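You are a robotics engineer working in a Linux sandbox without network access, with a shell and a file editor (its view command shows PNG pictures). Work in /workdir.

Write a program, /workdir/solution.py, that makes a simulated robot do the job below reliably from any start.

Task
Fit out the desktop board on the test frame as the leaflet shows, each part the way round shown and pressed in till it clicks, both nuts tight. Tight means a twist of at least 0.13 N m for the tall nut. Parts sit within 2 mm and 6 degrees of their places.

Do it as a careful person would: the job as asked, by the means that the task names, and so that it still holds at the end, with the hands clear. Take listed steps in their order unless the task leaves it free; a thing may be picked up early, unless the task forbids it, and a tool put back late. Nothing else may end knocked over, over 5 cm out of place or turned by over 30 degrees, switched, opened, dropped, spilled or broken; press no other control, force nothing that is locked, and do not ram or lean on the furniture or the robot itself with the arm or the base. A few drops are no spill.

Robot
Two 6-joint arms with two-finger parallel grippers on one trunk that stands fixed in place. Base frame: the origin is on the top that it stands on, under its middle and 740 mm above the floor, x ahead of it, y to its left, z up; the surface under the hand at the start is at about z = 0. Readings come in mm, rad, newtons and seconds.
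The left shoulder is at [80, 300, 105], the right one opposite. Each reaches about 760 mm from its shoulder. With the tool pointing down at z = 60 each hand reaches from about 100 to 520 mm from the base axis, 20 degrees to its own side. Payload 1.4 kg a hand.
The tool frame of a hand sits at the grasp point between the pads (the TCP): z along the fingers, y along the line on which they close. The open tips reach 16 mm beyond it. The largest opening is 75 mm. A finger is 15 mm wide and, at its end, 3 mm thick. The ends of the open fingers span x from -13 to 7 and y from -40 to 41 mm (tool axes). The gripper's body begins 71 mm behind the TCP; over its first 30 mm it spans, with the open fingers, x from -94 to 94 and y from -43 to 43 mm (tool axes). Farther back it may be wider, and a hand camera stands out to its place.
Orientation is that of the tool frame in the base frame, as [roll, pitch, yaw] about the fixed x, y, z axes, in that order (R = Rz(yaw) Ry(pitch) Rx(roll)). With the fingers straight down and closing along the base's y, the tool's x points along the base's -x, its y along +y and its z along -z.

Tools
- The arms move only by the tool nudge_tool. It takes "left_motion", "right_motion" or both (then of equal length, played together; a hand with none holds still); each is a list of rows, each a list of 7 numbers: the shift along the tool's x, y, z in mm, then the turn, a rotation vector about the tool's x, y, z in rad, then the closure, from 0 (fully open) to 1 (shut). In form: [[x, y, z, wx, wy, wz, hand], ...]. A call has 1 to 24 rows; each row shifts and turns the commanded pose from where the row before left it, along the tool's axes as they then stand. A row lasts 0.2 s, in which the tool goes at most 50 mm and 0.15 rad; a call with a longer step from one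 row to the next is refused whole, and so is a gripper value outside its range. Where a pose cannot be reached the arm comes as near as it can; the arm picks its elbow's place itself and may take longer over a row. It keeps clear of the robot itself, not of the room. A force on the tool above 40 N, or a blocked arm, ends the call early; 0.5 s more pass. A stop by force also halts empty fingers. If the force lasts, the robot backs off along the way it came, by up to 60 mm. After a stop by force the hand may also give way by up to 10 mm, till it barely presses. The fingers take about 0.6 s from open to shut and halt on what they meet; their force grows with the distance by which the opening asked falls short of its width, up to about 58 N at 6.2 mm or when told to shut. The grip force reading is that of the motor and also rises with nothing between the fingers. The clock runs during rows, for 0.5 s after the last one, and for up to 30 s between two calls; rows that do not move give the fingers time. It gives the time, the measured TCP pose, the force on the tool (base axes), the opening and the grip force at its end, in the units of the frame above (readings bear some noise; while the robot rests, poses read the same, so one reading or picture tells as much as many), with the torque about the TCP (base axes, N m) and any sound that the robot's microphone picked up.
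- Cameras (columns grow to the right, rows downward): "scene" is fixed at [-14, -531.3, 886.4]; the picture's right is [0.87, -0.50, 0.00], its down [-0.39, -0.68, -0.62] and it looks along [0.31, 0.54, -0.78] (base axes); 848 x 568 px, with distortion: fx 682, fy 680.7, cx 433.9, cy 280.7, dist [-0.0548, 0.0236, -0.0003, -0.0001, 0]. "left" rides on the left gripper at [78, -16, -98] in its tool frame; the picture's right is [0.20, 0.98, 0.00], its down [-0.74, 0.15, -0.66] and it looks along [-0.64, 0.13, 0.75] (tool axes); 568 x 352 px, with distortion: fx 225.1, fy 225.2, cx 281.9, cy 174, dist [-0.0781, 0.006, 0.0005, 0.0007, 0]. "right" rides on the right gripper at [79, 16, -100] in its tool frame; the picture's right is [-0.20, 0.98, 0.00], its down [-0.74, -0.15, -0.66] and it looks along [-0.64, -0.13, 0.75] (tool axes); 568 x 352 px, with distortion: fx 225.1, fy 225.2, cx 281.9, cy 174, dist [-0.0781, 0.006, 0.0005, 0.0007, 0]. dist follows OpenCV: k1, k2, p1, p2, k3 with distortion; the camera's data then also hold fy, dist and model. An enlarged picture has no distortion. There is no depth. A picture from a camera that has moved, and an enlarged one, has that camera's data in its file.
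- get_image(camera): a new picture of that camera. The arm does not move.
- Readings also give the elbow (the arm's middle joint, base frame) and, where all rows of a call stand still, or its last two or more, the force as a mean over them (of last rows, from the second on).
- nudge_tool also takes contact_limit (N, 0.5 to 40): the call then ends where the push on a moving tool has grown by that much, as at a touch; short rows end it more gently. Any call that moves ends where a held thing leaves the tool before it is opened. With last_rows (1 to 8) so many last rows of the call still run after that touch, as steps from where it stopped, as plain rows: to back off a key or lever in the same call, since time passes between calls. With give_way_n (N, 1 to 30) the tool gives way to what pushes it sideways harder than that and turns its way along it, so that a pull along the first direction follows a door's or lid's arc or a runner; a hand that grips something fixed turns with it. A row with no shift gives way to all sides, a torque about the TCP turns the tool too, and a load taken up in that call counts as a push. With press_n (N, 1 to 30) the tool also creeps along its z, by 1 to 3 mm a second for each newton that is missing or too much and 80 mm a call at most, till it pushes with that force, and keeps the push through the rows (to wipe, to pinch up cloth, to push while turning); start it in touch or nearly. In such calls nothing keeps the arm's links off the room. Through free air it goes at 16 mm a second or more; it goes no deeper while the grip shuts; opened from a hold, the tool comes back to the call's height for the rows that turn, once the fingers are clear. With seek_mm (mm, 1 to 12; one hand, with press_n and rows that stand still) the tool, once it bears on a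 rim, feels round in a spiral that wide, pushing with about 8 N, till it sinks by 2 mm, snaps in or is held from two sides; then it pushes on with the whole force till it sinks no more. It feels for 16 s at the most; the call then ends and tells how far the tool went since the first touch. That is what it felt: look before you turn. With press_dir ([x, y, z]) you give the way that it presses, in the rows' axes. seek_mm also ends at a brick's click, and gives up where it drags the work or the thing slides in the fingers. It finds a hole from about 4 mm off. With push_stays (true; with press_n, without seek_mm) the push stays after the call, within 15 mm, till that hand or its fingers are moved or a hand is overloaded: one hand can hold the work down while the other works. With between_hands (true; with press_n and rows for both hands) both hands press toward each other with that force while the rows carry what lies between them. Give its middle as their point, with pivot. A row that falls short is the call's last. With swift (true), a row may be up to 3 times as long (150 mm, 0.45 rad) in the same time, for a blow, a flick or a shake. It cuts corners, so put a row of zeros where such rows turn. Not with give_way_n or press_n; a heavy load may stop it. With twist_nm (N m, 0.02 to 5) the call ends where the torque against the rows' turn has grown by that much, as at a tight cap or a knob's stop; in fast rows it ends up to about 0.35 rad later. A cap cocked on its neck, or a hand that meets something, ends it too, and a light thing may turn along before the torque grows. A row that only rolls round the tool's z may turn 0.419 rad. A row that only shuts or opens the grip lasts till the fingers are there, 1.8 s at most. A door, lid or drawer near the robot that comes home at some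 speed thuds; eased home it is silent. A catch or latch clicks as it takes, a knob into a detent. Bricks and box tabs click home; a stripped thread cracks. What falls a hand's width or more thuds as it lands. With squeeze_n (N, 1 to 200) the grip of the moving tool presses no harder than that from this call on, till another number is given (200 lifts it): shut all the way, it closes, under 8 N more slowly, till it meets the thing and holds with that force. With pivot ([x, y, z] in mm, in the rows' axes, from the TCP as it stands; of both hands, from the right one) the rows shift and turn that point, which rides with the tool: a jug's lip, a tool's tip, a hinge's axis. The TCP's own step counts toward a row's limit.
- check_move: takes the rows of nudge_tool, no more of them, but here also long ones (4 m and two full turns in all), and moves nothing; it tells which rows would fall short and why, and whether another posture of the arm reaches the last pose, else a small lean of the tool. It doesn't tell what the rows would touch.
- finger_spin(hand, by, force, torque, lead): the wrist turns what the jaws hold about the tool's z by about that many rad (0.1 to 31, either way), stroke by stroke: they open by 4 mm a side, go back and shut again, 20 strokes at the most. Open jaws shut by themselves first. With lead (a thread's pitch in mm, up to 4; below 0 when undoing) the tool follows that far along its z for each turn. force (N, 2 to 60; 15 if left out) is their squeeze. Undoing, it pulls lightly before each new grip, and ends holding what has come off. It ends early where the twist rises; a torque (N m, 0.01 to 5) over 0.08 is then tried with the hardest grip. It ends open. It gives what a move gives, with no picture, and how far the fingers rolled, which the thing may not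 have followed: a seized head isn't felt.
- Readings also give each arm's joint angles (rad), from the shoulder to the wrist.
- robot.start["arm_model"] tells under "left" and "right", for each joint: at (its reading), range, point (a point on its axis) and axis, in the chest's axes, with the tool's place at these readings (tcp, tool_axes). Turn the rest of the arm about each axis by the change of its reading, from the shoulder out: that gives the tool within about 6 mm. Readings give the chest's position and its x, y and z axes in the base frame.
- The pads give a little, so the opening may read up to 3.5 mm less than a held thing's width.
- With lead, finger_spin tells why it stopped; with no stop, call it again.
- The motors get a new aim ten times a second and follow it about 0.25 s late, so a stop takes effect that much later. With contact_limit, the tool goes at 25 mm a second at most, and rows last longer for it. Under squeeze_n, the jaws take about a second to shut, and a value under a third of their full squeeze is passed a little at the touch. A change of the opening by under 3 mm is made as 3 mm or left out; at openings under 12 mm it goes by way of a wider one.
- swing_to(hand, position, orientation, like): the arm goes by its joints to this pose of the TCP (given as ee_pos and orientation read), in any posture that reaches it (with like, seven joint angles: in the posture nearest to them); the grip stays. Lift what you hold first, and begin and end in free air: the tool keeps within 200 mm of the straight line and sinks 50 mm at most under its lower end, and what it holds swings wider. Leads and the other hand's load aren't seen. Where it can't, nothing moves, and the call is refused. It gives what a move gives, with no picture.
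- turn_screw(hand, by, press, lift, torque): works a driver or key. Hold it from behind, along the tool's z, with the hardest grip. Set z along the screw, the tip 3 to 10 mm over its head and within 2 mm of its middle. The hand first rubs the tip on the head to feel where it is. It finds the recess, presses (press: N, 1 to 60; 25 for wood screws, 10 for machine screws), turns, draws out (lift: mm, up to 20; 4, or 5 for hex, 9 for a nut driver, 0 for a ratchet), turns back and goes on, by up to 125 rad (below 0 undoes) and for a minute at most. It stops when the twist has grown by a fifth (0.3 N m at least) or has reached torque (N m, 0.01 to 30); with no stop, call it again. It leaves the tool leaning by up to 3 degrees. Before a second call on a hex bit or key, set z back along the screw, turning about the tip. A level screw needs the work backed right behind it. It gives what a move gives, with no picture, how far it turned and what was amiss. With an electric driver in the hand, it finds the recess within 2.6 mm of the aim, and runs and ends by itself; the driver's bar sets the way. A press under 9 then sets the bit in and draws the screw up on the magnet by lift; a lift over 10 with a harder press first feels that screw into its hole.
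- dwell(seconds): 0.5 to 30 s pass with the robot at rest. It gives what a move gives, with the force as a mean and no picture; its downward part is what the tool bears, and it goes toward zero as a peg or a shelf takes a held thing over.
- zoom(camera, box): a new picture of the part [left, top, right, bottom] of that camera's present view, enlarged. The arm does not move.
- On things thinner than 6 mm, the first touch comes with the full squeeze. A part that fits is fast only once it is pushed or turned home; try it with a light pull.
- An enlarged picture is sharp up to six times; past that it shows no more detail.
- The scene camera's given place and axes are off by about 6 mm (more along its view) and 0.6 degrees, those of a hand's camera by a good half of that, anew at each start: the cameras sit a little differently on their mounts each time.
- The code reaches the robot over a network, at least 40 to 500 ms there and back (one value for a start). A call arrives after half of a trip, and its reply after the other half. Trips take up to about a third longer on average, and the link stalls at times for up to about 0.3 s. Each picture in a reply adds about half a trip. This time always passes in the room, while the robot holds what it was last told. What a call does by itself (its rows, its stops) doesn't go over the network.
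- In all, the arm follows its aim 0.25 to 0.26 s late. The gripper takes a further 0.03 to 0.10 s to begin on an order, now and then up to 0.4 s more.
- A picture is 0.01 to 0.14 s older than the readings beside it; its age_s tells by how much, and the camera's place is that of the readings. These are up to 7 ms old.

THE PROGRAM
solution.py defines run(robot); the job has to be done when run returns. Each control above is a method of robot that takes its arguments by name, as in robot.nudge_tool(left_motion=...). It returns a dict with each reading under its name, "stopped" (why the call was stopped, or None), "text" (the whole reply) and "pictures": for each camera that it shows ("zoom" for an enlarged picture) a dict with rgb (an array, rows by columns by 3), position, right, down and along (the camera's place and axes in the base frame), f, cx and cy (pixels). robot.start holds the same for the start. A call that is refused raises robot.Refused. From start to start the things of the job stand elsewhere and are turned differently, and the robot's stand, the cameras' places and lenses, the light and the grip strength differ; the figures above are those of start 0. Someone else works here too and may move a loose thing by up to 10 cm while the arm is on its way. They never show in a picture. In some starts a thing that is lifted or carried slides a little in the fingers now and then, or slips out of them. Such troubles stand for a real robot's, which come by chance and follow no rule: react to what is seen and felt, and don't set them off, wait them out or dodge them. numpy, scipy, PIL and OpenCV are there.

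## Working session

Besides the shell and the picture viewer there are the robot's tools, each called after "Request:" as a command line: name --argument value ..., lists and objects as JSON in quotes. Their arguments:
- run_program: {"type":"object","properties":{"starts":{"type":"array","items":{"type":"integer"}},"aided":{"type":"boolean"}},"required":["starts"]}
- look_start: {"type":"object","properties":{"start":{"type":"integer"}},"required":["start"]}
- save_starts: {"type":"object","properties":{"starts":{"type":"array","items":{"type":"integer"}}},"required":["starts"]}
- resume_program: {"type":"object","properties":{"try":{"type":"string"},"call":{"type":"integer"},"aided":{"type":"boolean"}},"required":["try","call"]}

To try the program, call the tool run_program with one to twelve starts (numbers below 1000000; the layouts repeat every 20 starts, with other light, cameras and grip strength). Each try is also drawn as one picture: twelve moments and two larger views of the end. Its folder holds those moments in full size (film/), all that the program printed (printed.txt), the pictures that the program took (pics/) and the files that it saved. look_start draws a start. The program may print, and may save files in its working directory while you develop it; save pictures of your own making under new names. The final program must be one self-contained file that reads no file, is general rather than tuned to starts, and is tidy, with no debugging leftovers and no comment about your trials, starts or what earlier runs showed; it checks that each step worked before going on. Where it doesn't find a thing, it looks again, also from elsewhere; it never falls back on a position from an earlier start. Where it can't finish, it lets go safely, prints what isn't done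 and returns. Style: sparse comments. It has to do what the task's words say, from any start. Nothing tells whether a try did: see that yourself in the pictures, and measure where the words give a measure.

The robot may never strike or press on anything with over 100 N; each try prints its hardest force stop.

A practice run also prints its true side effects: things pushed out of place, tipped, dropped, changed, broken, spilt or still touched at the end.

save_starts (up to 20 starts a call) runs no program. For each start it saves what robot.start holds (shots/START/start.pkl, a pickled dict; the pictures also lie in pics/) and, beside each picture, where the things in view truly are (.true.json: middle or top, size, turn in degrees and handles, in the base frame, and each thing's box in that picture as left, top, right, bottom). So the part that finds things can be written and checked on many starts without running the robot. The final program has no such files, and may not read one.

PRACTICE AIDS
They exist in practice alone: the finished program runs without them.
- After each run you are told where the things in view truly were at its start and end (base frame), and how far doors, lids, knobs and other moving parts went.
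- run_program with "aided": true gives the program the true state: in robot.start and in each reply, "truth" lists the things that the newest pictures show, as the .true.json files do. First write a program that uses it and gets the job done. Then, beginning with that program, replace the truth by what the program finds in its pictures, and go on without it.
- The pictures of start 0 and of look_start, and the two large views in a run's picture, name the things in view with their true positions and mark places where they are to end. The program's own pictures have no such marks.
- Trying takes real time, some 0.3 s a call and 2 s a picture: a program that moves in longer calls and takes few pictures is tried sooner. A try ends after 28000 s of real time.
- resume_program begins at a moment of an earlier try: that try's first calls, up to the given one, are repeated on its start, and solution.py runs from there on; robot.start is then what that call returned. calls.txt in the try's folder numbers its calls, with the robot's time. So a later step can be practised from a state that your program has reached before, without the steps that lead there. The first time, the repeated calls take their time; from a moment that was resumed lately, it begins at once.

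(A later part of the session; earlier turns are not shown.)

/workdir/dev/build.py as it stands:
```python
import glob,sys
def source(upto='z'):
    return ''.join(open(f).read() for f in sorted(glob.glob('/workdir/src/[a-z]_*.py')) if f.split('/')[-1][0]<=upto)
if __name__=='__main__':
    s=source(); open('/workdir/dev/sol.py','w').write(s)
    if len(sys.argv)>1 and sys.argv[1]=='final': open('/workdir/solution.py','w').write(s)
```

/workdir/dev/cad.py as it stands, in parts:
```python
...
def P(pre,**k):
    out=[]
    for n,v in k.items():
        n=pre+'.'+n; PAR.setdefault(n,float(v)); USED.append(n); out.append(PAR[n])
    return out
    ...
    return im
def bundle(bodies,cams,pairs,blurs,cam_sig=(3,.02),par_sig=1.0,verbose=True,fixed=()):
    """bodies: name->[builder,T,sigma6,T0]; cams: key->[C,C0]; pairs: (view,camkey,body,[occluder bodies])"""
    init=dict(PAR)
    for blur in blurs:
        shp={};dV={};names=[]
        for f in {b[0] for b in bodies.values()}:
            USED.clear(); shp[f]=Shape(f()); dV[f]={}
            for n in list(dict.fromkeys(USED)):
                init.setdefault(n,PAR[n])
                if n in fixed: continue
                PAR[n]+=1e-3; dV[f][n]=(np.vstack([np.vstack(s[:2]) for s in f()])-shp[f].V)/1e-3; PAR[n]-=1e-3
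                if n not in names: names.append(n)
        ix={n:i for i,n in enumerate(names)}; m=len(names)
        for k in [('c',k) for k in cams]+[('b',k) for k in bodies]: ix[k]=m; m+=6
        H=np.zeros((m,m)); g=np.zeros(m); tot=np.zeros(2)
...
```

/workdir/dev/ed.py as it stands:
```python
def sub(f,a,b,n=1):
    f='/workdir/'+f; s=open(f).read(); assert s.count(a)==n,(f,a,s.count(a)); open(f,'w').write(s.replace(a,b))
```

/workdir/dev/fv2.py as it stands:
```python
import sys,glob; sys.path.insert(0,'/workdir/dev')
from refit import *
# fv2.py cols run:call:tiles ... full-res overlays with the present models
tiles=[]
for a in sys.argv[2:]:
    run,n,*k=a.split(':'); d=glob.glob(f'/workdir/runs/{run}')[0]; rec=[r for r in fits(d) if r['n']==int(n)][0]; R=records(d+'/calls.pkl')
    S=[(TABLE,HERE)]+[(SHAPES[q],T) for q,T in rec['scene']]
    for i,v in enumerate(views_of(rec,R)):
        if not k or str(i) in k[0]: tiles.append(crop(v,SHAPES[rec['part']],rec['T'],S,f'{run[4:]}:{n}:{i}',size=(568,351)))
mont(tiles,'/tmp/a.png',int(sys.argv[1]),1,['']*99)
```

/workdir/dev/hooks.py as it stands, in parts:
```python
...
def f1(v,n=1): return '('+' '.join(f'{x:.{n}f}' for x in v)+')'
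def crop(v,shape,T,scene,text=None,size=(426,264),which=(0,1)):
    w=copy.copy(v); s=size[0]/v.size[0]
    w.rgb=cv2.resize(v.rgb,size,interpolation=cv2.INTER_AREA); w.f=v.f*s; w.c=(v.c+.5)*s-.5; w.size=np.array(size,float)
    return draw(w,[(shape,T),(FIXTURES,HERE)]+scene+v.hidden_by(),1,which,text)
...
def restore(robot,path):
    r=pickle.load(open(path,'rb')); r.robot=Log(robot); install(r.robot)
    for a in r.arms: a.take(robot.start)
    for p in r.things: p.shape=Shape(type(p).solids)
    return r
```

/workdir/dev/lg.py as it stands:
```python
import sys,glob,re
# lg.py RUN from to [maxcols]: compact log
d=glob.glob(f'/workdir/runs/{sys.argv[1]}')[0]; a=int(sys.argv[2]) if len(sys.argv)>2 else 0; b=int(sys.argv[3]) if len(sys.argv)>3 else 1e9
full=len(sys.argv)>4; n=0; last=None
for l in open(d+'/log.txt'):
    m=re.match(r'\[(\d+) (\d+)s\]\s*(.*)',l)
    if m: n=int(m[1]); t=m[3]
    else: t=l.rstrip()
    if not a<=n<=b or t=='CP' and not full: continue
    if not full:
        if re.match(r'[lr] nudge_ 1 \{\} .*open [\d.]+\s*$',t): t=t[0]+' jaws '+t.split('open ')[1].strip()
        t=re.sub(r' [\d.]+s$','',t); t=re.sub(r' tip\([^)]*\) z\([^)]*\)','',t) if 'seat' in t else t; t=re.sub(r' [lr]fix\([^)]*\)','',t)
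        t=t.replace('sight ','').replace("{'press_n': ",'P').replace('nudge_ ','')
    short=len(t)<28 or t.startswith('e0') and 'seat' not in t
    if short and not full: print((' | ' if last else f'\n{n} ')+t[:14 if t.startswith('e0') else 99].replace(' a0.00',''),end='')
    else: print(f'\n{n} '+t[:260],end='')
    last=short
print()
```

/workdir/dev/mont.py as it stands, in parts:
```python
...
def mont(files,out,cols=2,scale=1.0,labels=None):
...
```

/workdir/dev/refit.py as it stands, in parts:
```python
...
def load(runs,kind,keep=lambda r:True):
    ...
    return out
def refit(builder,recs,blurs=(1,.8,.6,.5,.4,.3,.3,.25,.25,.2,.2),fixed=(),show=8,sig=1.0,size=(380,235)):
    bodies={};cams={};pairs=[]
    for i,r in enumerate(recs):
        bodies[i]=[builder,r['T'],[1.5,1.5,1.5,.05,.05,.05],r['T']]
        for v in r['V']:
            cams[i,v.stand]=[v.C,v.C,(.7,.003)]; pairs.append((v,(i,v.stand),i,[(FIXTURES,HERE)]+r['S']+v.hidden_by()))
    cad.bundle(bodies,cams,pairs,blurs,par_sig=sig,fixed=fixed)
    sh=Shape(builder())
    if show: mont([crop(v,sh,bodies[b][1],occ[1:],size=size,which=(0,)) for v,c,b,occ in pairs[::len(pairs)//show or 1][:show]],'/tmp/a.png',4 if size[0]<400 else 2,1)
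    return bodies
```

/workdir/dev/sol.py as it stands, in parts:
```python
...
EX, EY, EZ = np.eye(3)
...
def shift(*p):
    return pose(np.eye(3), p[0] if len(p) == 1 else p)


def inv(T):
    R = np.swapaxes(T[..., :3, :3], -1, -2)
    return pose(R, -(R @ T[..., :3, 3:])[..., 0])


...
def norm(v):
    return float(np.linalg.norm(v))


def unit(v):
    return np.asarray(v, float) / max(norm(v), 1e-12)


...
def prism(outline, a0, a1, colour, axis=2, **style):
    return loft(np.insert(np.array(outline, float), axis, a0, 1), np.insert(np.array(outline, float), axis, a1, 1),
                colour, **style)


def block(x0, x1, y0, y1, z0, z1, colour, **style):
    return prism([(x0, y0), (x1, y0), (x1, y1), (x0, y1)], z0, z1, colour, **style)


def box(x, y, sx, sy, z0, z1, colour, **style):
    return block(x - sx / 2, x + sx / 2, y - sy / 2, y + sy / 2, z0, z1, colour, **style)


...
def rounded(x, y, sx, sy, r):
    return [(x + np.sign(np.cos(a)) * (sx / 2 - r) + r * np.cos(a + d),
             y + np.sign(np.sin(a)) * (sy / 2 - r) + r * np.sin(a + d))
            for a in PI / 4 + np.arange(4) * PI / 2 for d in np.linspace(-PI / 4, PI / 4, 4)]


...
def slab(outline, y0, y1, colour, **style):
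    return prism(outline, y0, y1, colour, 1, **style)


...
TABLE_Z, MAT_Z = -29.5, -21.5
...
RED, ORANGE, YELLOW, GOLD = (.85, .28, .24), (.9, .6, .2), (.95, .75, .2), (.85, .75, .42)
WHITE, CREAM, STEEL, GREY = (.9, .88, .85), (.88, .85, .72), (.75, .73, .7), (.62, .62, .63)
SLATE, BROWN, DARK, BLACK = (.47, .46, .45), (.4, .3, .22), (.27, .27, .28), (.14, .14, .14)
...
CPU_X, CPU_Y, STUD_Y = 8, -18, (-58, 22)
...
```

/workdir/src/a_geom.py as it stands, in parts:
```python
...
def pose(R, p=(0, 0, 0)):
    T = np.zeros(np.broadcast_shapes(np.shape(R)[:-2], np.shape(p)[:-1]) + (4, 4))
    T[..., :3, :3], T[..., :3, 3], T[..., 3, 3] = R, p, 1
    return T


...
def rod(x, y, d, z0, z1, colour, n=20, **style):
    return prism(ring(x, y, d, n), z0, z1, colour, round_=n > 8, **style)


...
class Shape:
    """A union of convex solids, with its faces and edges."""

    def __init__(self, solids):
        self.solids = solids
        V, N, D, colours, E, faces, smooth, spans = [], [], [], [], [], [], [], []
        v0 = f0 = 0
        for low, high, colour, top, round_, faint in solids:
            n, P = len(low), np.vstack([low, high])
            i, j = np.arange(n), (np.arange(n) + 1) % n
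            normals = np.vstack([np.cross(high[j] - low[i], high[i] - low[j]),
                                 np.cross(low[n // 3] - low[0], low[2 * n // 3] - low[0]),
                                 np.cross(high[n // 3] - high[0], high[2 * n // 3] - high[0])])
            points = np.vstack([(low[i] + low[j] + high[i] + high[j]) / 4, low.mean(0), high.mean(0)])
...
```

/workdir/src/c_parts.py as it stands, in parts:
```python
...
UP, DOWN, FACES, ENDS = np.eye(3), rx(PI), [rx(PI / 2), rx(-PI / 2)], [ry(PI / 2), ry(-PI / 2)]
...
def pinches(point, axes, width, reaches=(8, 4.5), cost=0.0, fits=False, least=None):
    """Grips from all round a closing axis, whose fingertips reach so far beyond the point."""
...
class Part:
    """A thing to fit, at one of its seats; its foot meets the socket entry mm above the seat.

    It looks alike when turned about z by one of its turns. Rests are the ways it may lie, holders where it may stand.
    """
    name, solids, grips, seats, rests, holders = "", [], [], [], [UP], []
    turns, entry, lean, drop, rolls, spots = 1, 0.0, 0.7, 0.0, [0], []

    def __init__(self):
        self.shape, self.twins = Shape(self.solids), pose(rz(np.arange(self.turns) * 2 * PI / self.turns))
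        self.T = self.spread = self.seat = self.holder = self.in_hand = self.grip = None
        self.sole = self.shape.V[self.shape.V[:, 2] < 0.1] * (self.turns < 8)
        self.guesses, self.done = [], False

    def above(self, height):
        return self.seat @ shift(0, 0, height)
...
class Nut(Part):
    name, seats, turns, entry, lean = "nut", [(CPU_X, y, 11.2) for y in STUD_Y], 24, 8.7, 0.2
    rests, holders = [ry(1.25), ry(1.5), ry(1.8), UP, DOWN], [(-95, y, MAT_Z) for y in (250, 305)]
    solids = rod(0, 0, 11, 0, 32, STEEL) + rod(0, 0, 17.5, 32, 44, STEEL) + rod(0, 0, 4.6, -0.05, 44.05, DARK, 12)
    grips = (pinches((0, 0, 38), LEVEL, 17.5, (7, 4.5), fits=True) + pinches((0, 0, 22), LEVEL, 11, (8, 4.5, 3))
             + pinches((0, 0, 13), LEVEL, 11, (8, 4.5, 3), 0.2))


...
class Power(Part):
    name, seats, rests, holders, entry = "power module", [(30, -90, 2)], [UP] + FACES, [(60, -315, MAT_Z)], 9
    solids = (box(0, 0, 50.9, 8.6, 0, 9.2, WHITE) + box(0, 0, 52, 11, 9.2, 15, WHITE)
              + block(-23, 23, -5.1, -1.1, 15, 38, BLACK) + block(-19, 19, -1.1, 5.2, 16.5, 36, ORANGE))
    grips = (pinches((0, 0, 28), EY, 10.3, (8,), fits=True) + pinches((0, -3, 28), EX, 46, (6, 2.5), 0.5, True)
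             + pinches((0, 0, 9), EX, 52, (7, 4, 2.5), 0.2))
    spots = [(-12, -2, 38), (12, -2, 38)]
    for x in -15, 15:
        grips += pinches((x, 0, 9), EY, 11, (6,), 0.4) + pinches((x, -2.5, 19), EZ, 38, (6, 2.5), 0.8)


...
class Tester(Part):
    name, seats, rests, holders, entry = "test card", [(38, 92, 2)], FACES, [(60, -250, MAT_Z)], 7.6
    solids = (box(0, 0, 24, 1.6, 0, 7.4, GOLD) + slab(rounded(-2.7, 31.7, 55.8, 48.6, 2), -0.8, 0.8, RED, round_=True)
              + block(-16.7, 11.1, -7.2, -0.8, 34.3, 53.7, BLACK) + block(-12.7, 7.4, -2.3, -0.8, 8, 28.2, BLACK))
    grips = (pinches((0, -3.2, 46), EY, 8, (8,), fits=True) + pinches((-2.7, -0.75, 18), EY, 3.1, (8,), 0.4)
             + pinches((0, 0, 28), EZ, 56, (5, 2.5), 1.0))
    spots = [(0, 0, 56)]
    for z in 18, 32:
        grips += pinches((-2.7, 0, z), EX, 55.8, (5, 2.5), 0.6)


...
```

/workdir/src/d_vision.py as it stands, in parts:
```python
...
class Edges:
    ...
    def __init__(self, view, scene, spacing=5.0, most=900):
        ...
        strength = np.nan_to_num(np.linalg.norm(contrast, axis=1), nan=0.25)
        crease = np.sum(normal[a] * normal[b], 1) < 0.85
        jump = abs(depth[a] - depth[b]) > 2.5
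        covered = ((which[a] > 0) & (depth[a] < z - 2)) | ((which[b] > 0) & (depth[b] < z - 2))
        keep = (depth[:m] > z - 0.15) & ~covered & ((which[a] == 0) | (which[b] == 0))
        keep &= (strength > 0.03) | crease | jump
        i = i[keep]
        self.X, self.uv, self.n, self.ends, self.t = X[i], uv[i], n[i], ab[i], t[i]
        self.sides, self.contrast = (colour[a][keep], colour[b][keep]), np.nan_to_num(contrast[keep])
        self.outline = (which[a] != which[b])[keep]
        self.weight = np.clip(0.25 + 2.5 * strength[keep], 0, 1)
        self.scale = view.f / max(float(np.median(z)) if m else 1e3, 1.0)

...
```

```bash
cd /workdir && python3 dev/lg.py 018_start0 0 100 full | cut -c1-250; ls runs/018_start0/fits
```

```text
1 r nudge_ 5 {'press_n': 4} tip (7.2 -57.8 47.5) F (3 2 2) open 14.9  
5 sight e0.69 a0.82 c0.50 seat(-0.0 0.0 3.9 -0.1 -0.2 -1.9) tip(-0.2 -0.3 32.6) z(0.00 0.00 -1.00) lfix(0.0 -1.0 -0.2) rfix(0.1 -0.6 -0.5) 0.6s
8 r nudge_ 1 {} tip (6.9 -57.5 46.9) F (2 1 0) open 27.7  
8 yaws -2.6431853071795945 0.5768146928203981 24 -2.0055100418533027 1.9911481825089032
11 sight e0.34 a0.88 c0.56 seat(-1.1 0.2 4.2 0.5 1.8 -2.5) rfix(0.1 -0.6 -0.4) 0.4s
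0005_nut.jpg
0011_nut.jpg
```

```bash
cd /workdir && python3 dev/fv2.py 2 018_start0:5:02 018_start0:11 && echo ok
```

```text
ok
```

View /tmp/a.png

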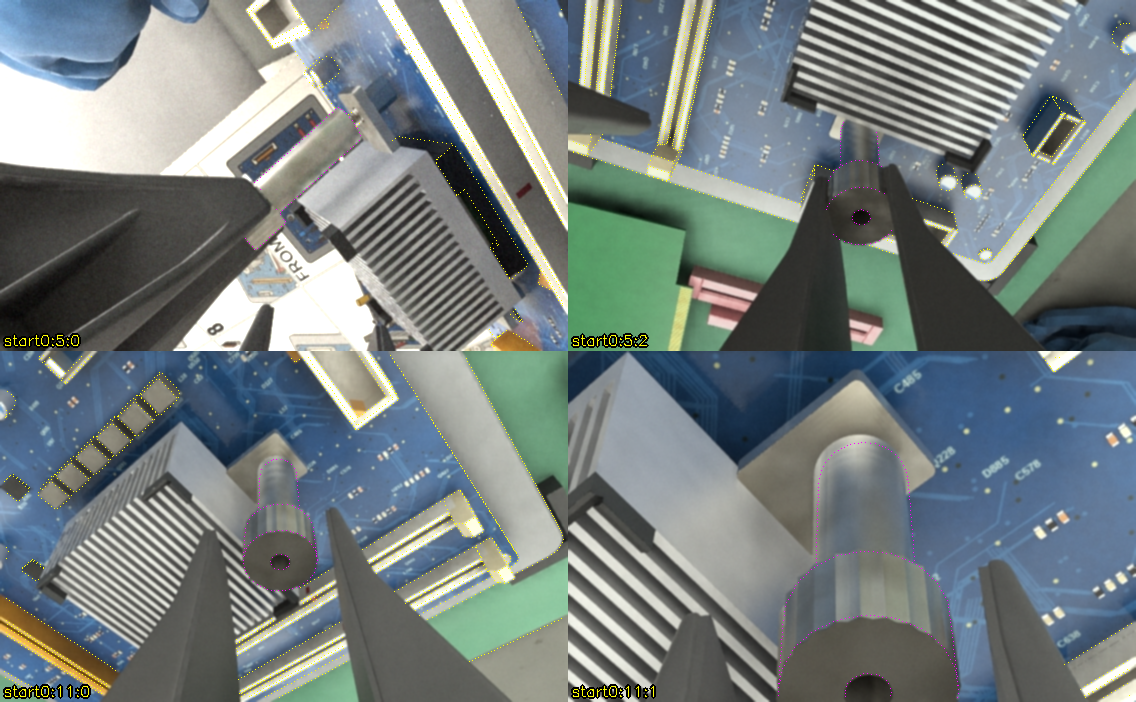

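```bash
cd /workdir && python3 - <<'E'
import sys; sys.path.insert(0,'dev')
from ed import sub
sub('src/a_geom.py','''    """A union of convex solids, with its faces and edges."""

    def __init__(self, solids):
        self.solids = solids
''','''    """A union of convex solids, with its faces and edges. A shiny one shows no reliable colours."""

    def __init__(self, solids, shiny=False):
        self.solids, self.shiny = solids, shiny
''')
sub('src/d_vision.py','''        self.sides, self.contrast = (colour[a][keep], colour[b][keep]), np.nan_to_num(contrast[keep])
        self.outline = (which[a] != which[b])[keep]
''','''        self.contrast = np.nan_to_num(contrast[keep]) * (not shape.shiny)
''')
sub('src/c_parts.py','''    turns, entry, lean, drop, rolls, spots = 1, 0.0, 0.7, 0.0, [0], []
''','''    turns, entry, lean, drop, rolls, spots, shiny = 1, 0.0, 0.7, 0.0, [0], [], False
''')
sub('src/c_parts.py','''        self.shape, self.twins = Shape(self.solids), pose(''','''        self.shape, self.twins = Shape(self.solids, self.shiny), pose(''')
sub('src/c_parts.py','''    name, seats, turns, entry, lean = "nut", [(CPU_X, y, 11.2) for y in STUD_Y], 24, 8.7, 0.2
''','''    name, seats, turns, entry, lean, shiny = "nut", [(CPU_X, y, 11.2) for y in STUD_Y], 24, 8.7, 0.2, True
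''')
sub('dev/hooks.py',"p.shape=Shape(type(p).solids)","p.shape=Shape(type(p).solids,p.shiny)")
sub('dev/refit.py',"def refit(builder,recs,","def refit(builder,recs,shiny=False,")
sub('dev/refit.py',"cad.bundle(bodies,cams,pairs,blurs,par_sig=sig,fixed=fixed)","cad.bundle(bodies,cams,pairs,blurs,par_sig=sig,fixed=fixed,shiny=shiny)")
sub('dev/cad.py',"verbose=True,fixed=()):","verbose=True,fixed=(),shiny=False):")
sub('dev/cad.py',"shp[f]=Shape(f());","shp[f]=Shape(f(),shiny);")
E
grep -n "\.sides\|\.outline\b" src/*.py | grep -v "part.outline\|def outline"; python3 dev/build.py
cat > /tmp/r1.py <<'E'
import sys; sys.path.insert(0,'/workdir/dev')
from refit import *
def nut():
    d,D,a,h,o=P('Nut3',d=11,D=17.5,a=32,h=44,hole=4.6)
    return rod(0,0,d,0,a,STEEL)+rod(0,0,D,a,h,STEEL)+rod(0,0,o,-.05,h+.05,DARK,12)
recs=load(['017_start0','017_start1/','018'],'Nut')+load(['017_start1'],'Nut'); print(len(recs))
refit(nut,recs[::2][:22],shiny=True,show=0)
E
time python3 /tmp/r1.py
```

```text
45
1 0.828; 0.8 0.704; 0.6 0.741; 0.5 0.785; 0.4 0.808; 0.3 0.828; 0.3 0.847; 0.25 0.851; 0.25 0.858; 0.2 0.858; 0.2 0.865; 
Nut3: d=10.97 D=17.80 a=31.92 h=43.85 hole=4.72 
real	0m6.652s
user	0m6.088s
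sys	0m0.419s
```

```bash
cd /workdir && python3 - <<'E'
import sys; sys.path.insert(0,'dev')
from ed import sub
sub('src/c_parts.py',"rod(0, 0, 17.5, 32, 44, STEEL) + rod(0, 0, 4.6, -0.05, 44.05, DARK, 12)","rod(0, 0, 17.8, 32, 43.9, STEEL) + rod(0, 0, 4.7, -0.05, 43.95, DARK, 12)")
E
python3 dev/build.py
cat > /tmp/r2.py <<'E'
import sys; sys.path.insert(0,'/workdir/dev')
from refit import *
def tester():
    t,l,h,x0,x1,H=P('Test3',t=1.6,l=24,h=7.4,x0=-30.6,x1=25.2,H=56)
    a,b,c,d,e=P('Test3',dx0=-16.7,dx1=11.1,dz0=34.3,dz1=53.7,dy=7.2); f,g,i,j,k=P('Test3',cx0=-12.7,cx1=7.4,cz0=8,cz1=28.2,cy=2.3)
    return box(0,0,l,t,0,h,GOLD)+slab(rounded((x0+x1)/2,(h+H)/2,x1-x0,H-h,2),-t/2,t/2,RED,round_=True)+block(a,b,-e,-t/2,c,d,BLACK)+block(f,g,-k,-t/2,i,j,BLACK)
recs=load(['017'],'Tester'); print(len(recs),[(r['dir'][-2:],r['n'],len(r['V'])) for r in recs])
refit(tester,recs[::2][:20],show=6,size=(568,351),blurs=(1.5,1.2,1,.8,.6,.5,.4,.3,.3,.25,.25,.2,.2))
E
time python3 /tmp/r2.py
```

```text
25 [('13', 63, 2), ('13', 66, 1), ('13', 68, 1), ('13', 72, 1), ('13', 79, 4), ('13', 84, 4), ('13', 89, 4), ('13', 94, 4), ('13', 99, 4), ('13', 104, 4), ('13', 110, 4), ('17', 136, 2), ('17', 139, 1), ('17', 141, 1), ('17', 145, 1), ('17', 152, 4), ('17', 157, 4), ('17', 162, 4), ('17', 167, 4), ('17', 172, 4), ('17', 177, 4), ('17', 182, 4), ('17', 187, 4), ('17', 192, 4), ('17', 198, 4)]
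1.5 0.675; 1.2 0.6; 1 0.612; 0.8 0.624; 0.6 0.627; 0.5 0.644; 0.4 0.652; 0.3 0.676; 0.3 0.698; 0.25 0.704; 0.25 0.716; 0.2 0.722; 0.2 0.725; 
Test3: t=1.66 l=23.90 h=8.46 x0=-29.89 x1=25.84 H=58.41 dx0=-16.08? dx1=11.95? dz0=36.64? dz1=55.38? dy=7.04 cx0=-12.70? cx1=7.40? cz0=7.37? cz1=28.20? cy=2.30? 
real	0m7.091s
user	0m6.995s
sys	0m0.297s
```

View /tmp/a.png

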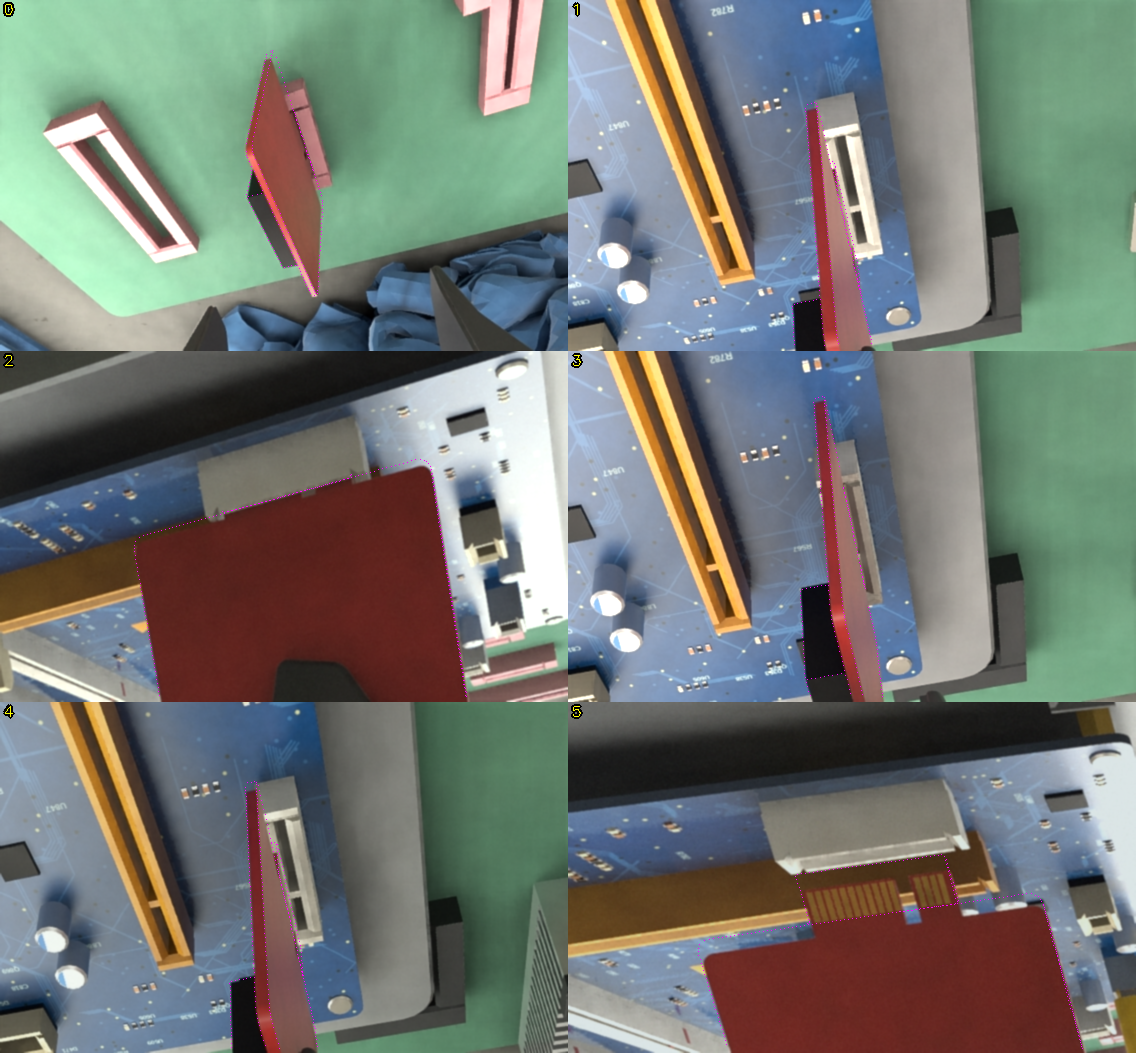

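```bash
cd /workdir && cat >> dev/refit.py <<'E'
def reinit(builder,recs,shiny=False,offs=((0,0,0),(0,0,2.5),(0,0,-2.5),(0,0,5))):
    sh=Shape(builder(),shiny)
    for r in recs:
        for v in r['V']: v.rough=v.C.copy(); v.doubt=np.diag(np.repeat([.5,.002],3))
        F=[Fit(sh,r['T']@shift(o),np.diag(np.repeat([2,.04],3)),r['V'],r['S'],1.5) for o in offs]
        f=max(F,key=lambda f:f.edges); print(f"{r['n']}:{r['e']:.2f}>{f.edges:.2f}",f1(tw(inv(r['T'])@f.T)[:3]),end=' '); r['T']=f.T
        for v in r['V']: v.C=v.rough
    print()
E
cat > /tmp/r2.py <<'E'
import sys; sys.path.insert(0,'/workdir/dev')
from refit import *
def tester():
    t,l,g,h,x0,x1,H,n0,n1=P('Test4',t=1.6,l=24,g=5.4,h=7.8,x0=-30,x1=26,H=56,n0=3,n1=5.4)
    a,b,c,d,e=P('Test4',dx0=-16,dx1=12,dz0=34.3,dz1=53.7,dy=7.2); f,gg,i,j,k=P('Test4',cx0=-12.7,cx1=7.4,cz0=12,cz1=28.2,cy=2.3)
    return (block(-l/2,n0,-t/2,t/2,0,g,GOLD)+block(n1,l/2,-t/2,t/2,0,g,GOLD)+box(0,0,l,t,g,h,RED)+slab(rounded((x0+x1)/2,(h+H)/2,x1-x0,H-h,2),-t/2,t/2,RED,round_=True)
       +block(a,b,-e,-t/2,c,d,BLACK)+block(f,gg,-k,-t/2,i,j,BLACK))
recs=load(['017'],'Tester'); recs=[r for k,r in enumerate(recs) if k%2==0 or len(r['V'])<3]
reinit(tester,recs)
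b=refit(tester,recs,show=0,blurs=(1.2,1,.8,.6,.5,.4,.3,.3,.25,.25,.2,.2))
sh=Shape(tester()); T=[]
for i,r in enumerate(recs):
    if len(r['V'])>2: print(r['n'],f1(tw(shift(-38,-92,-2)@b[i][1])),end=' ')
    for v in r['V']:
        y=inv(b[i][1])[:3]@v.C[:,3]; T.append((y[1]/norm(y),crop(v,sh,b[i][1],r['S'],size=(568,351),which=(0,))))
T.sort(key=lambda t:t[0]); mont([t for _,t in T[:2]+T[-2:]],'/tmp/a.png',2,1)
E
time python3 /tmp/r2.py
```

```text
63:0.80>0.80 (-0.7 0.1 -0.2) 66:0.63>0.86 (1.3 -1.7 -2.2) 68:0.58>0.81 (1.3 -1.6 -2.6) 72:0.82>0.84 (0.1 0.0 -0.6) 79:0.68>0.82 (-0.3 -0.6 -1.3) 89:0.67>0.81 (-0.2 -0.5 0.8) 99:0.77>0.73 (-1.5 0.5 0.7) 110:0.68>0.70 (-1.2 -0.4 0.3) 136:0.76>0.71 (0.1 -0.3 -0.5) 139:0.59>0.82 (3.1 -1.6 -3.5) 141:0.54>0.77 (2.9 -1.7 -3.5) 145:0.73>0.79 (-1.2 -0.1 -2.4) 157:0.69>0.84 (-0.2 -0.5 -1.4) 167:0.62>0.81 (-0.2 -0.6 0.9) 177:0.62>0.82 (-0.2 -0.4 1.2) 187:0.69>0.74 (-1.4 -0.6 1.4) 198:0.69>0.76 (-0.0 -2.2 -1.0) 
1.2 0.388; 1 0.681; 0.8 0.727; 0.6 0.76; 0.5 0.777; 0.4 0.793; 0.3 0.801; 0.3 0.808; 0.25 0.809; 0.25 0.811; 0.2 0.811; 0.2 0.812; 
Test4: t=1.67 l=23.95 g=5.21 h=7.75 x0=-30.02 x1=25.98 H=55.44 n0=2.75 n1=5.31 dx0=-16.03 dx1=12.02 dz0=33.69 dz1=52.52 dy=7.12 cx0=-12.14? cx1=8.28? cz0=12.28? cz1=28.20? cy=1.80? 
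79 (0.5 -2.4 14.0 0.1 0.3 -0.0) 89 (-1.0 -0.6 12.9 -0.1 -0.2 0.2) 99 (-0.4 0.4 0.9 0.8 -0.8 1.4) 110 (-0.7 0.3 1.1 0.8 -0.1 1.1) 157 (2.8 -2.1 11.2 0.1 -0.3 0.2) 167 (-2.0 0.6 12.5 0.5 0.1 -0.2) 177 (-1.1 -0.7 11.9 -0.1 -0.4 0.1) 187 (-0.4 0.3 1.0 0.7 -0.8 1.2) 198 (-0.2 0.3 0.8 0.9 -0.1 1.0) 
real	0m18.108s
user	0m17.779s
sys	0m0.273s
```

View /tmp/a.png

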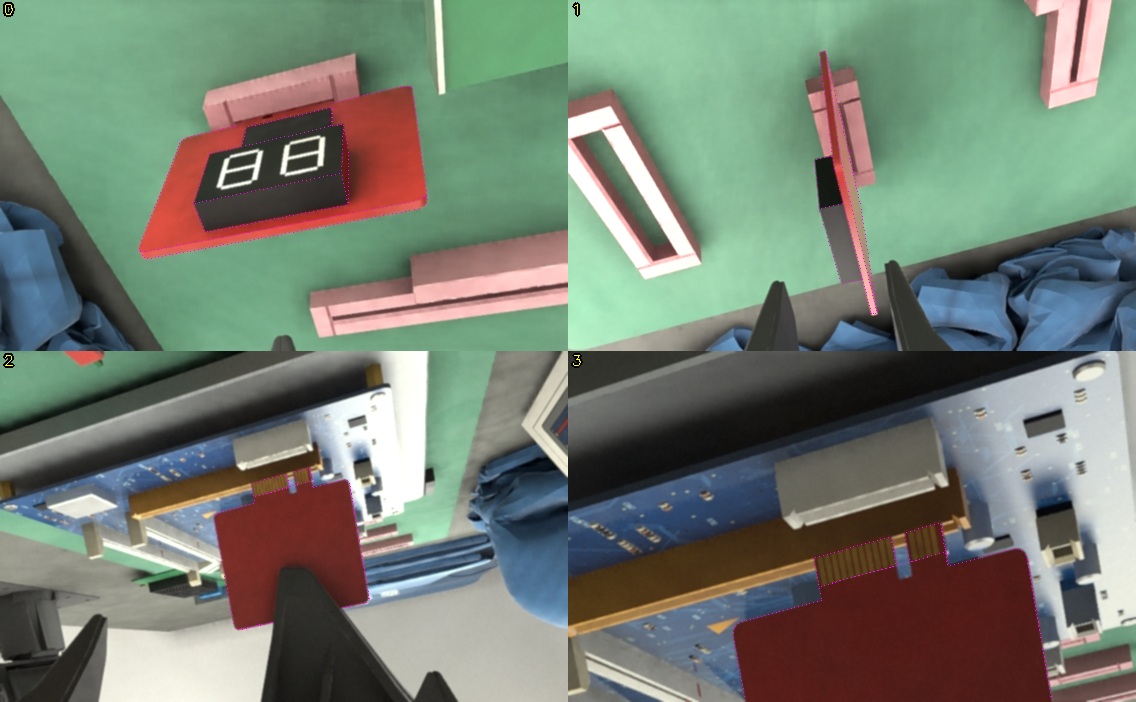

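```bash
cd /workdir && python3 - <<'E'
import sys; sys.path.insert(0,'dev')
from ed import sub
sub('src/c_parts.py','''[(38, 92, 2)], FACES, [(60, -250, MAT_Z)], 7.6
    solids = (box(0, 0, 24, 1.6, 0, 7.4, GOLD) + slab(rounded(-2.7, 31.7, 55.8, 48.6, 2), -0.8, 0.8, RED, round_=True)
              + block(-16.7, 11.1, -7.2, -0.8, 34.3, 53.7, BLACK) + block(-12.7, 7.4, -2.3, -0.8, 8, 28.2, BLACK))
    grips = (pinches((0, -3.2, 46), EY, 8, (8,), fits=True) + pinches((-2.7, -0.75, 18), EY, 3.1, (8,), 0.4)
             + pinches((0, 0, 28), EZ, 56, (5, 2.5), 1.0))
    spots = [(0, 0, 56)]
    for z in 18, 32:
        grips += pinches((-2.7, 0, z), EX, 55.8, (5, 2.5), 0.6)
''','''[(38, 92, 2.7)], FACES, [(60, -250, MAT_Z)], 7.2
    solids = (block(-12, 2.75, -0.8, 0.8, 0, 5.2, GOLD) + block(5.3, 12, -0.8, 0.8, 0, 5.2, GOLD)
              + box(0, 0, 24, 1.6, 5.2, 7.75, RED) + slab(rounded(-2, 31.6, 56, 47.7, 2), -0.8, 0.8, RED, round_=True)
              + block(-16, 12, -7.1, -0.8, 33.7, 52.5, BLACK) + block(-12, 8, -2, -0.8, 12.3, 28.2, BLACK))
    grips = (pinches((0, -3.15, 45), EY, 7.9, (8,), fits=True) + pinches((-2, -0.6, 20), EY, 2.8, (7,), 0.4)
             + pinches((-4, 0, 27.7), EZ, 55.5, (5, 2.5), 1.0))
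    spots = [(0, 0, 55.5)]
    for z in 18, 32:
        grips += pinches((-2, 0, z), EX, 56, (5, 2.5), 0.6)
''')
E
python3 dev/build.py
cat >> dev/refit.py <<'E'
def sides(builder,recs,b,seat,dirs,shiny=False,size=(568,351),cols=2):
    sh=Shape(builder(),shiny); T=[]
    for i,r in enumerate(recs):
        if len(r['V'])>2 and seat: print(r['n'],f1(tw(inv(shift(seat))@b[i][1])),end=' ')
        for v in r['V']:
            y=inv(b[i][1])[:3]@v.C[:,3]; T.append((unit(y),v.f/norm(y),v,i))
    out=[]
    for d in dirs:
        _,_,v,i=max(T,key=lambda t:t[0]@unit(d)+.02*t[1]); T=[t for t in T if t[2] is not v]
        out.append(crop(v,sh,b[i][1],recs[i]['S'],size=size,which=(0,)))
    mont(out,'/tmp/a.png',cols,1)
E
cat > /tmp/r2.py <<'E'
import sys; sys.path.insert(0,'/workdir/dev')
from refit import *
def power():
    a,b,h,c,d,h2,e,f,f0,h3=P('Pow3',px=50.9,py=8.6,ph=9.2,cx=52,cy=11,ch=15,bx=46,b1=5.1,b0=1.1,bh=38)
    g,g0,g1,g2=P('Pow3',ox=38,oy=5.2,o0=16.5,o1=36)
    return box(0,0,a,b,0,h,WHITE)+box(0,0,c,d,h,h2,WHITE)+block(-e/2,e/2,-f,-f0,h2,h3,BLACK)+block(-g/2,g/2,-f0,g0,g1,g2,ORANGE)
recs=load(['017'],'Power'); print(len(recs)); recs=[r for k,r in enumerate(recs) if k%2==0 or len(r['V'])<3]
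b=refit(power,recs,show=0,blurs=(1.2,1,.8,.6,.5,.4,.3,.3,.25,.25,.2,.2))
sides(power,recs,b,(30,-90,2),[(0,1,.3),(0,-1,.3),(1,0,.3),(-1,0,.3)])
E
time python3 /tmp/r2.py
```

```text
38
1.2 0.704; 1 0.6; 0.8 0.682; 0.6 0.708; 0.5 0.697; 0.4 0.731; 0.3 0.766; 0.3 0.763; 0.25 0.781; 0.25 0.769; 0.2 0.785; 0.2 0.791; 
Pow3: px=51.04 py=8.33 ph=9.27 cx=51.99 cy=11.18 ch=15.02 bx=45.77 b1=5.45 b0=-0.02 bh=37.31 ox=39.93 oy=5.21 o0=14.98 o1=35.99 
241 (0.5 -1.5 13.4 -1.2 -0.7 -0.3) 251 (-0.1 -1.1 11.4 -0.4 0.4 -0.5) 261 (-1.5 -1.5 10.2 -0.7 0.5 -0.6) 271 (-0.1 -0.2 5.6 0.1 -0.2 -0.3) 281 (0.0 -0.7 0.0 -0.1 -0.6 -0.4) 292 (-0.1 -1.0 -0.4 -0.5 0.0 -0.6) 93 (0.2 2.0 13.2 0.4 0.3 -0.2) 103 (-0.5 -1.0 13.0 -0.9 -0.0 0.1) 113 (0.1 0.3 6.8 0.1 -1.4 0.0) 123 (0.3 0.1 2.2 -0.1 -3.4 -0.3) 133 (-0.0 -0.0 1.3 -0.8 1.0 -0.0) 
real	0m12.724s
user	0m12.490s
sys	0m0.320s
```

View /tmp/a.png

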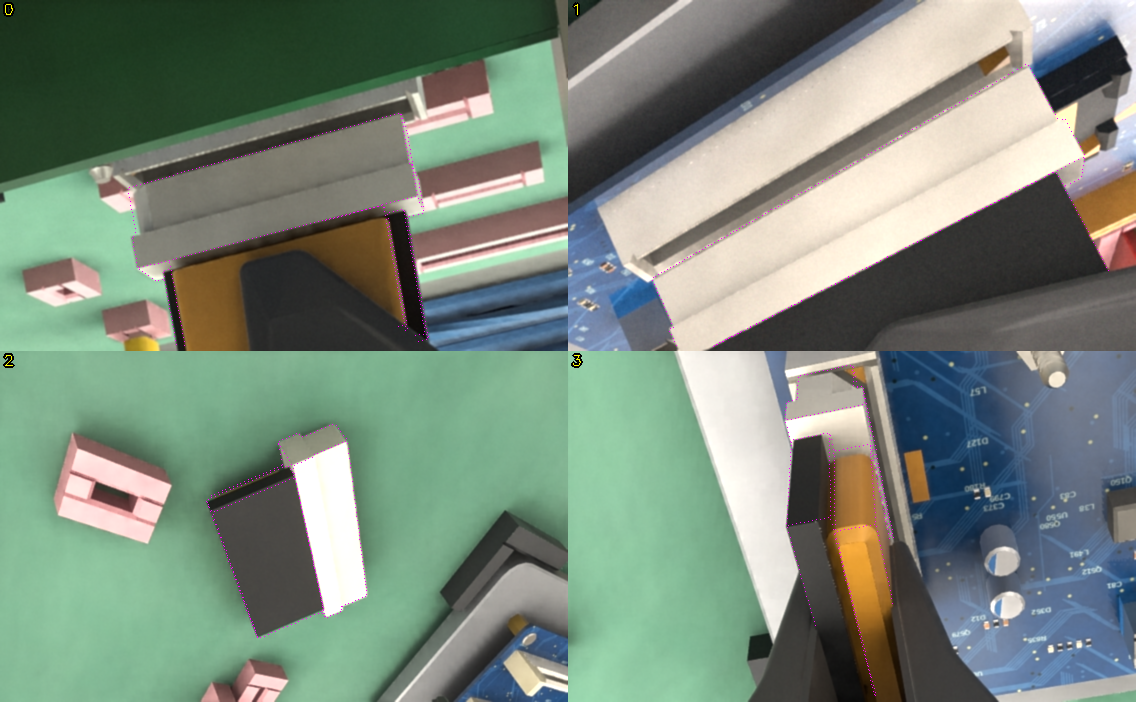

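```bash
cd /workdir && cat > /tmp/r2.py <<'E'
import sys; sys.path.insert(0,'/workdir/dev')
from refit import *
def power():
    a,b,h,c,d,h2,e,f,f0,h3,k=P('Pow4',px=51,py=8.4,ph=9.25,cx=52,cy=11.1,ch=15,bx=46,b1=5.4,b0=1.4,bh=37.6,k=3.5)
    g,g0,g1,g2,r,g3=P('Pow4',ox=40,oy=5.2,o0=16,o1=36,r=1.8,oy0=-1.4); a/=2; b/=2
    return (prism([(-a,-b),(a,-b),(a,b),(k-a,b),(-a,b-k)],0,h,WHITE)+box(0,0,c,d,h,h2,WHITE)+block(-e/2,e/2,-f,-f0,h2,h3,BLACK)
       +prism(rounded(0,(g0+g3)/2,g,g0-g3,r),g1,g2,ORANGE,round_=True))
recs=load(['017'],'Power'); print(len(recs)); recs=[r for k,r in enumerate(recs) if k%2==0 or len(r['V'])<3]
b=refit(power,recs,show=0,blurs=(.8,.6,.5,.4,.3,.3,.25,.25,.2,.2,.2))
sides(power,recs,b,(30,-90,2),[(0,1,.3),(-.5,1,.6),(1,0,1),(-1,0,.3)])
E
time python3 /tmp/r2.py
```

```text
38
0.8 0.693; 0.6 0.691; 0.5 0.749; 0.4 0.776; 0.3 0.805; 0.3 0.81; 0.25 0.804; 0.25 0.809; 0.2 0.811; 0.2 0.813; 0.2 0.813; 
Pow4: px=51.14 py=8.31 ph=9.26 cx=52.03 cy=11.22 ch=15.07 bx=45.86 b1=5.35 b0=1.21 bh=37.84 k=3.70 ox=40.48 oy=5.26 o0=15.06 o1=35.85 r=2.31 oy0=-0.06 
241 (0.6 -1.2 13.4 -1.2 -0.6 -0.2) 251 (-0.0 -0.7 11.4 -0.3 0.4 -0.3) 261 (-1.3 -1.1 10.0 -0.5 0.4 -0.5) 271 (0.1 0.3 5.6 0.3 -0.2 -0.2) 281 (0.2 0.1 0.2 0.1 -0.6 -0.3) 292 (0.1 0.3 -0.2 -0.2 -0.1 -0.2) 93 (0.2 2.2 12.9 0.5 0.3 -0.3) 103 (-0.4 -0.8 12.7 -0.8 -0.0 0.1) 113 (0.1 0.4 6.3 0.2 -1.3 -0.0) 123 (0.3 0.2 1.8 -0.1 -3.4 -0.2) 133 (0.0 0.1 0.9 -0.7 0.9 -0.1) 
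real	0m9.403s
user	0m9.368s
sys	0m0.281s
```

```bash
cd /workdir && python3 - <<'E'
import sys; sys.path.insert(0,'dev')
from ed import sub
sub('src/c_parts.py','''    solids = (box(0, 0, 50.9, 8.6, 0, 9.2, WHITE) + box(0, 0, 52, 11, 9.2, 15, WHITE)
              + block(-23, 23, -5.1, -1.1, 15, 38, BLACK) + block(-19, 19, -1.1, 5.2, 16.5, 36, ORANGE))
    grips = (pinches((0, 0, 28), EY, 10.3, (8,), fits=True)''','''    solids = (prism([(-25.5, -4.2), (25.5, -4.2), (25.5, 4.2), (-21.8, 4.2), (-25.5, 0.5)], 0, 9.25, WHITE)
              + box(0, 0, 52, 11.2, 9.25, 15, WHITE) + block(-23, 23, -5.35, -1.2, 15, 37.9, BLACK)
              + prism(rounded(0, 2.6, 40.4, 5.3, 2.2), 15, 35.9, ORANGE, round_=True))
    grips = (pinches((0, 0, 28), EY, 10.6, (8,), fits=True)''')
E
python3 dev/build.py
cat > /tmp/r2.py <<'E'
import sys; sys.path.insert(0,'/workdir/dev')
from refit import *
def boot():
    a,b,h,c,d,H,r=P('Boot3',px=4.5,py=12,h=11.2,sx=9.1,sy=18.3,H=48,r=3.5)
    return box(0,0,a,b,0,h,STEEL)+prism(rounded(0,0,c,d,r),h,H,YELLOW,round_=True)
def beeper():
    a,b,h,d,H,o=P('Beep3',sx=4,sy=10,h=11.8,d=12,H=22.5,o=2.2)
    return box(0,0,a,b,0,h,BLACK)+rod(0,0,d,h,H,BLACK)+rod(0,0,o,H,H+.05,WHITE,12)
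recs=load(['017'],'Boot'); print(len(recs)); recs=[r for k,r in enumerate(recs) if k%2==0 or len(r['V'])<3]
b=refit(boot,recs,show=0,blurs=(1.2,1,.8,.6,.5,.4,.3,.3,.25,.25,.2,.2,.2))
sides(boot,recs,b,(68,-38,2),[(0,1,.3),(1,0,.3),(0,0,1),(-1,0,.3)],size=(426,264),cols=4); os.rename('/tmp/a.png','/tmp/b.png')
recs=load(['017'],'Beeper',lambda r:r['e']>.6); print(len(recs))
b=refit(beeper,recs,show=0,blurs=(.8,.6,.5,.4,.3,.3,.25,.25,.2,.2,.2))
sides(beeper,recs,b,(68,25,1),[(0,1,.3),(1,0,.3),(0,0,1),(-1,0,.3)],size=(426,264),cols=4)
a=cv2.imread('/tmp/a.png'); b=cv2.imread('/tmp/b.png'); cv2.imwrite('/tmp/a.png',np.vstack([b,a]))
E
time python3 /tmp/r2.py
```

```text
27
1.2 0.702; 1 0.576; 0.8 0.576; 0.6 0.603; 0.5 0.624; 0.4 0.633; 0.3 0.638; 0.3 0.646; 0.25 0.652; 0.25 0.67; 0.2 0.685; 0.2 0.715; 0.2 0.725; 
Boot3: px=4.57 py=12.06 h=10.96 sx=9.01 sy=17.70 H=47.81 r=2.75 
79 (-1.5 0.3 18.0 -0.2 0.8 -1.4) 89 (0.7 0.5 15.0 -0.1 0.0 0.4) 99 (0.1 0.6 6.1 0.0 -0.6 1.5) 109 (0.2 0.5 -0.3 -0.1 -1.4 1.8) 120 (-0.6 0.9 1.5 0.0 -0.9 1.5) 166 (1.3 1.2 13.0 0.5 -0.2 0.2) 176 (1.0 0.4 15.5 0.5 -0.0 1.1) 186 (0.0 0.6 6.8 0.0 -0.5 1.5) 196 (0.1 0.6 -0.1 -0.0 -1.2 1.8) 207 (-1.3 1.4 1.7 0.4 -0.5 2.0) 21
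0.8 0.675; 0.6 0.636; 0.5 0.69; 0.4 0.711; 0.3 0.726; 0.3 0.741; 0.25 0.742; 0.25 0.749; 0.2 0.75; 0.2 0.756; 0.2 0.759; 
Beep3: sx=4.01 sy=9.88 h=11.61 d=11.96 H=22.50 o=2.54 
real	0m7.447s
user	0m7.384s
sys	0m0.320s
```

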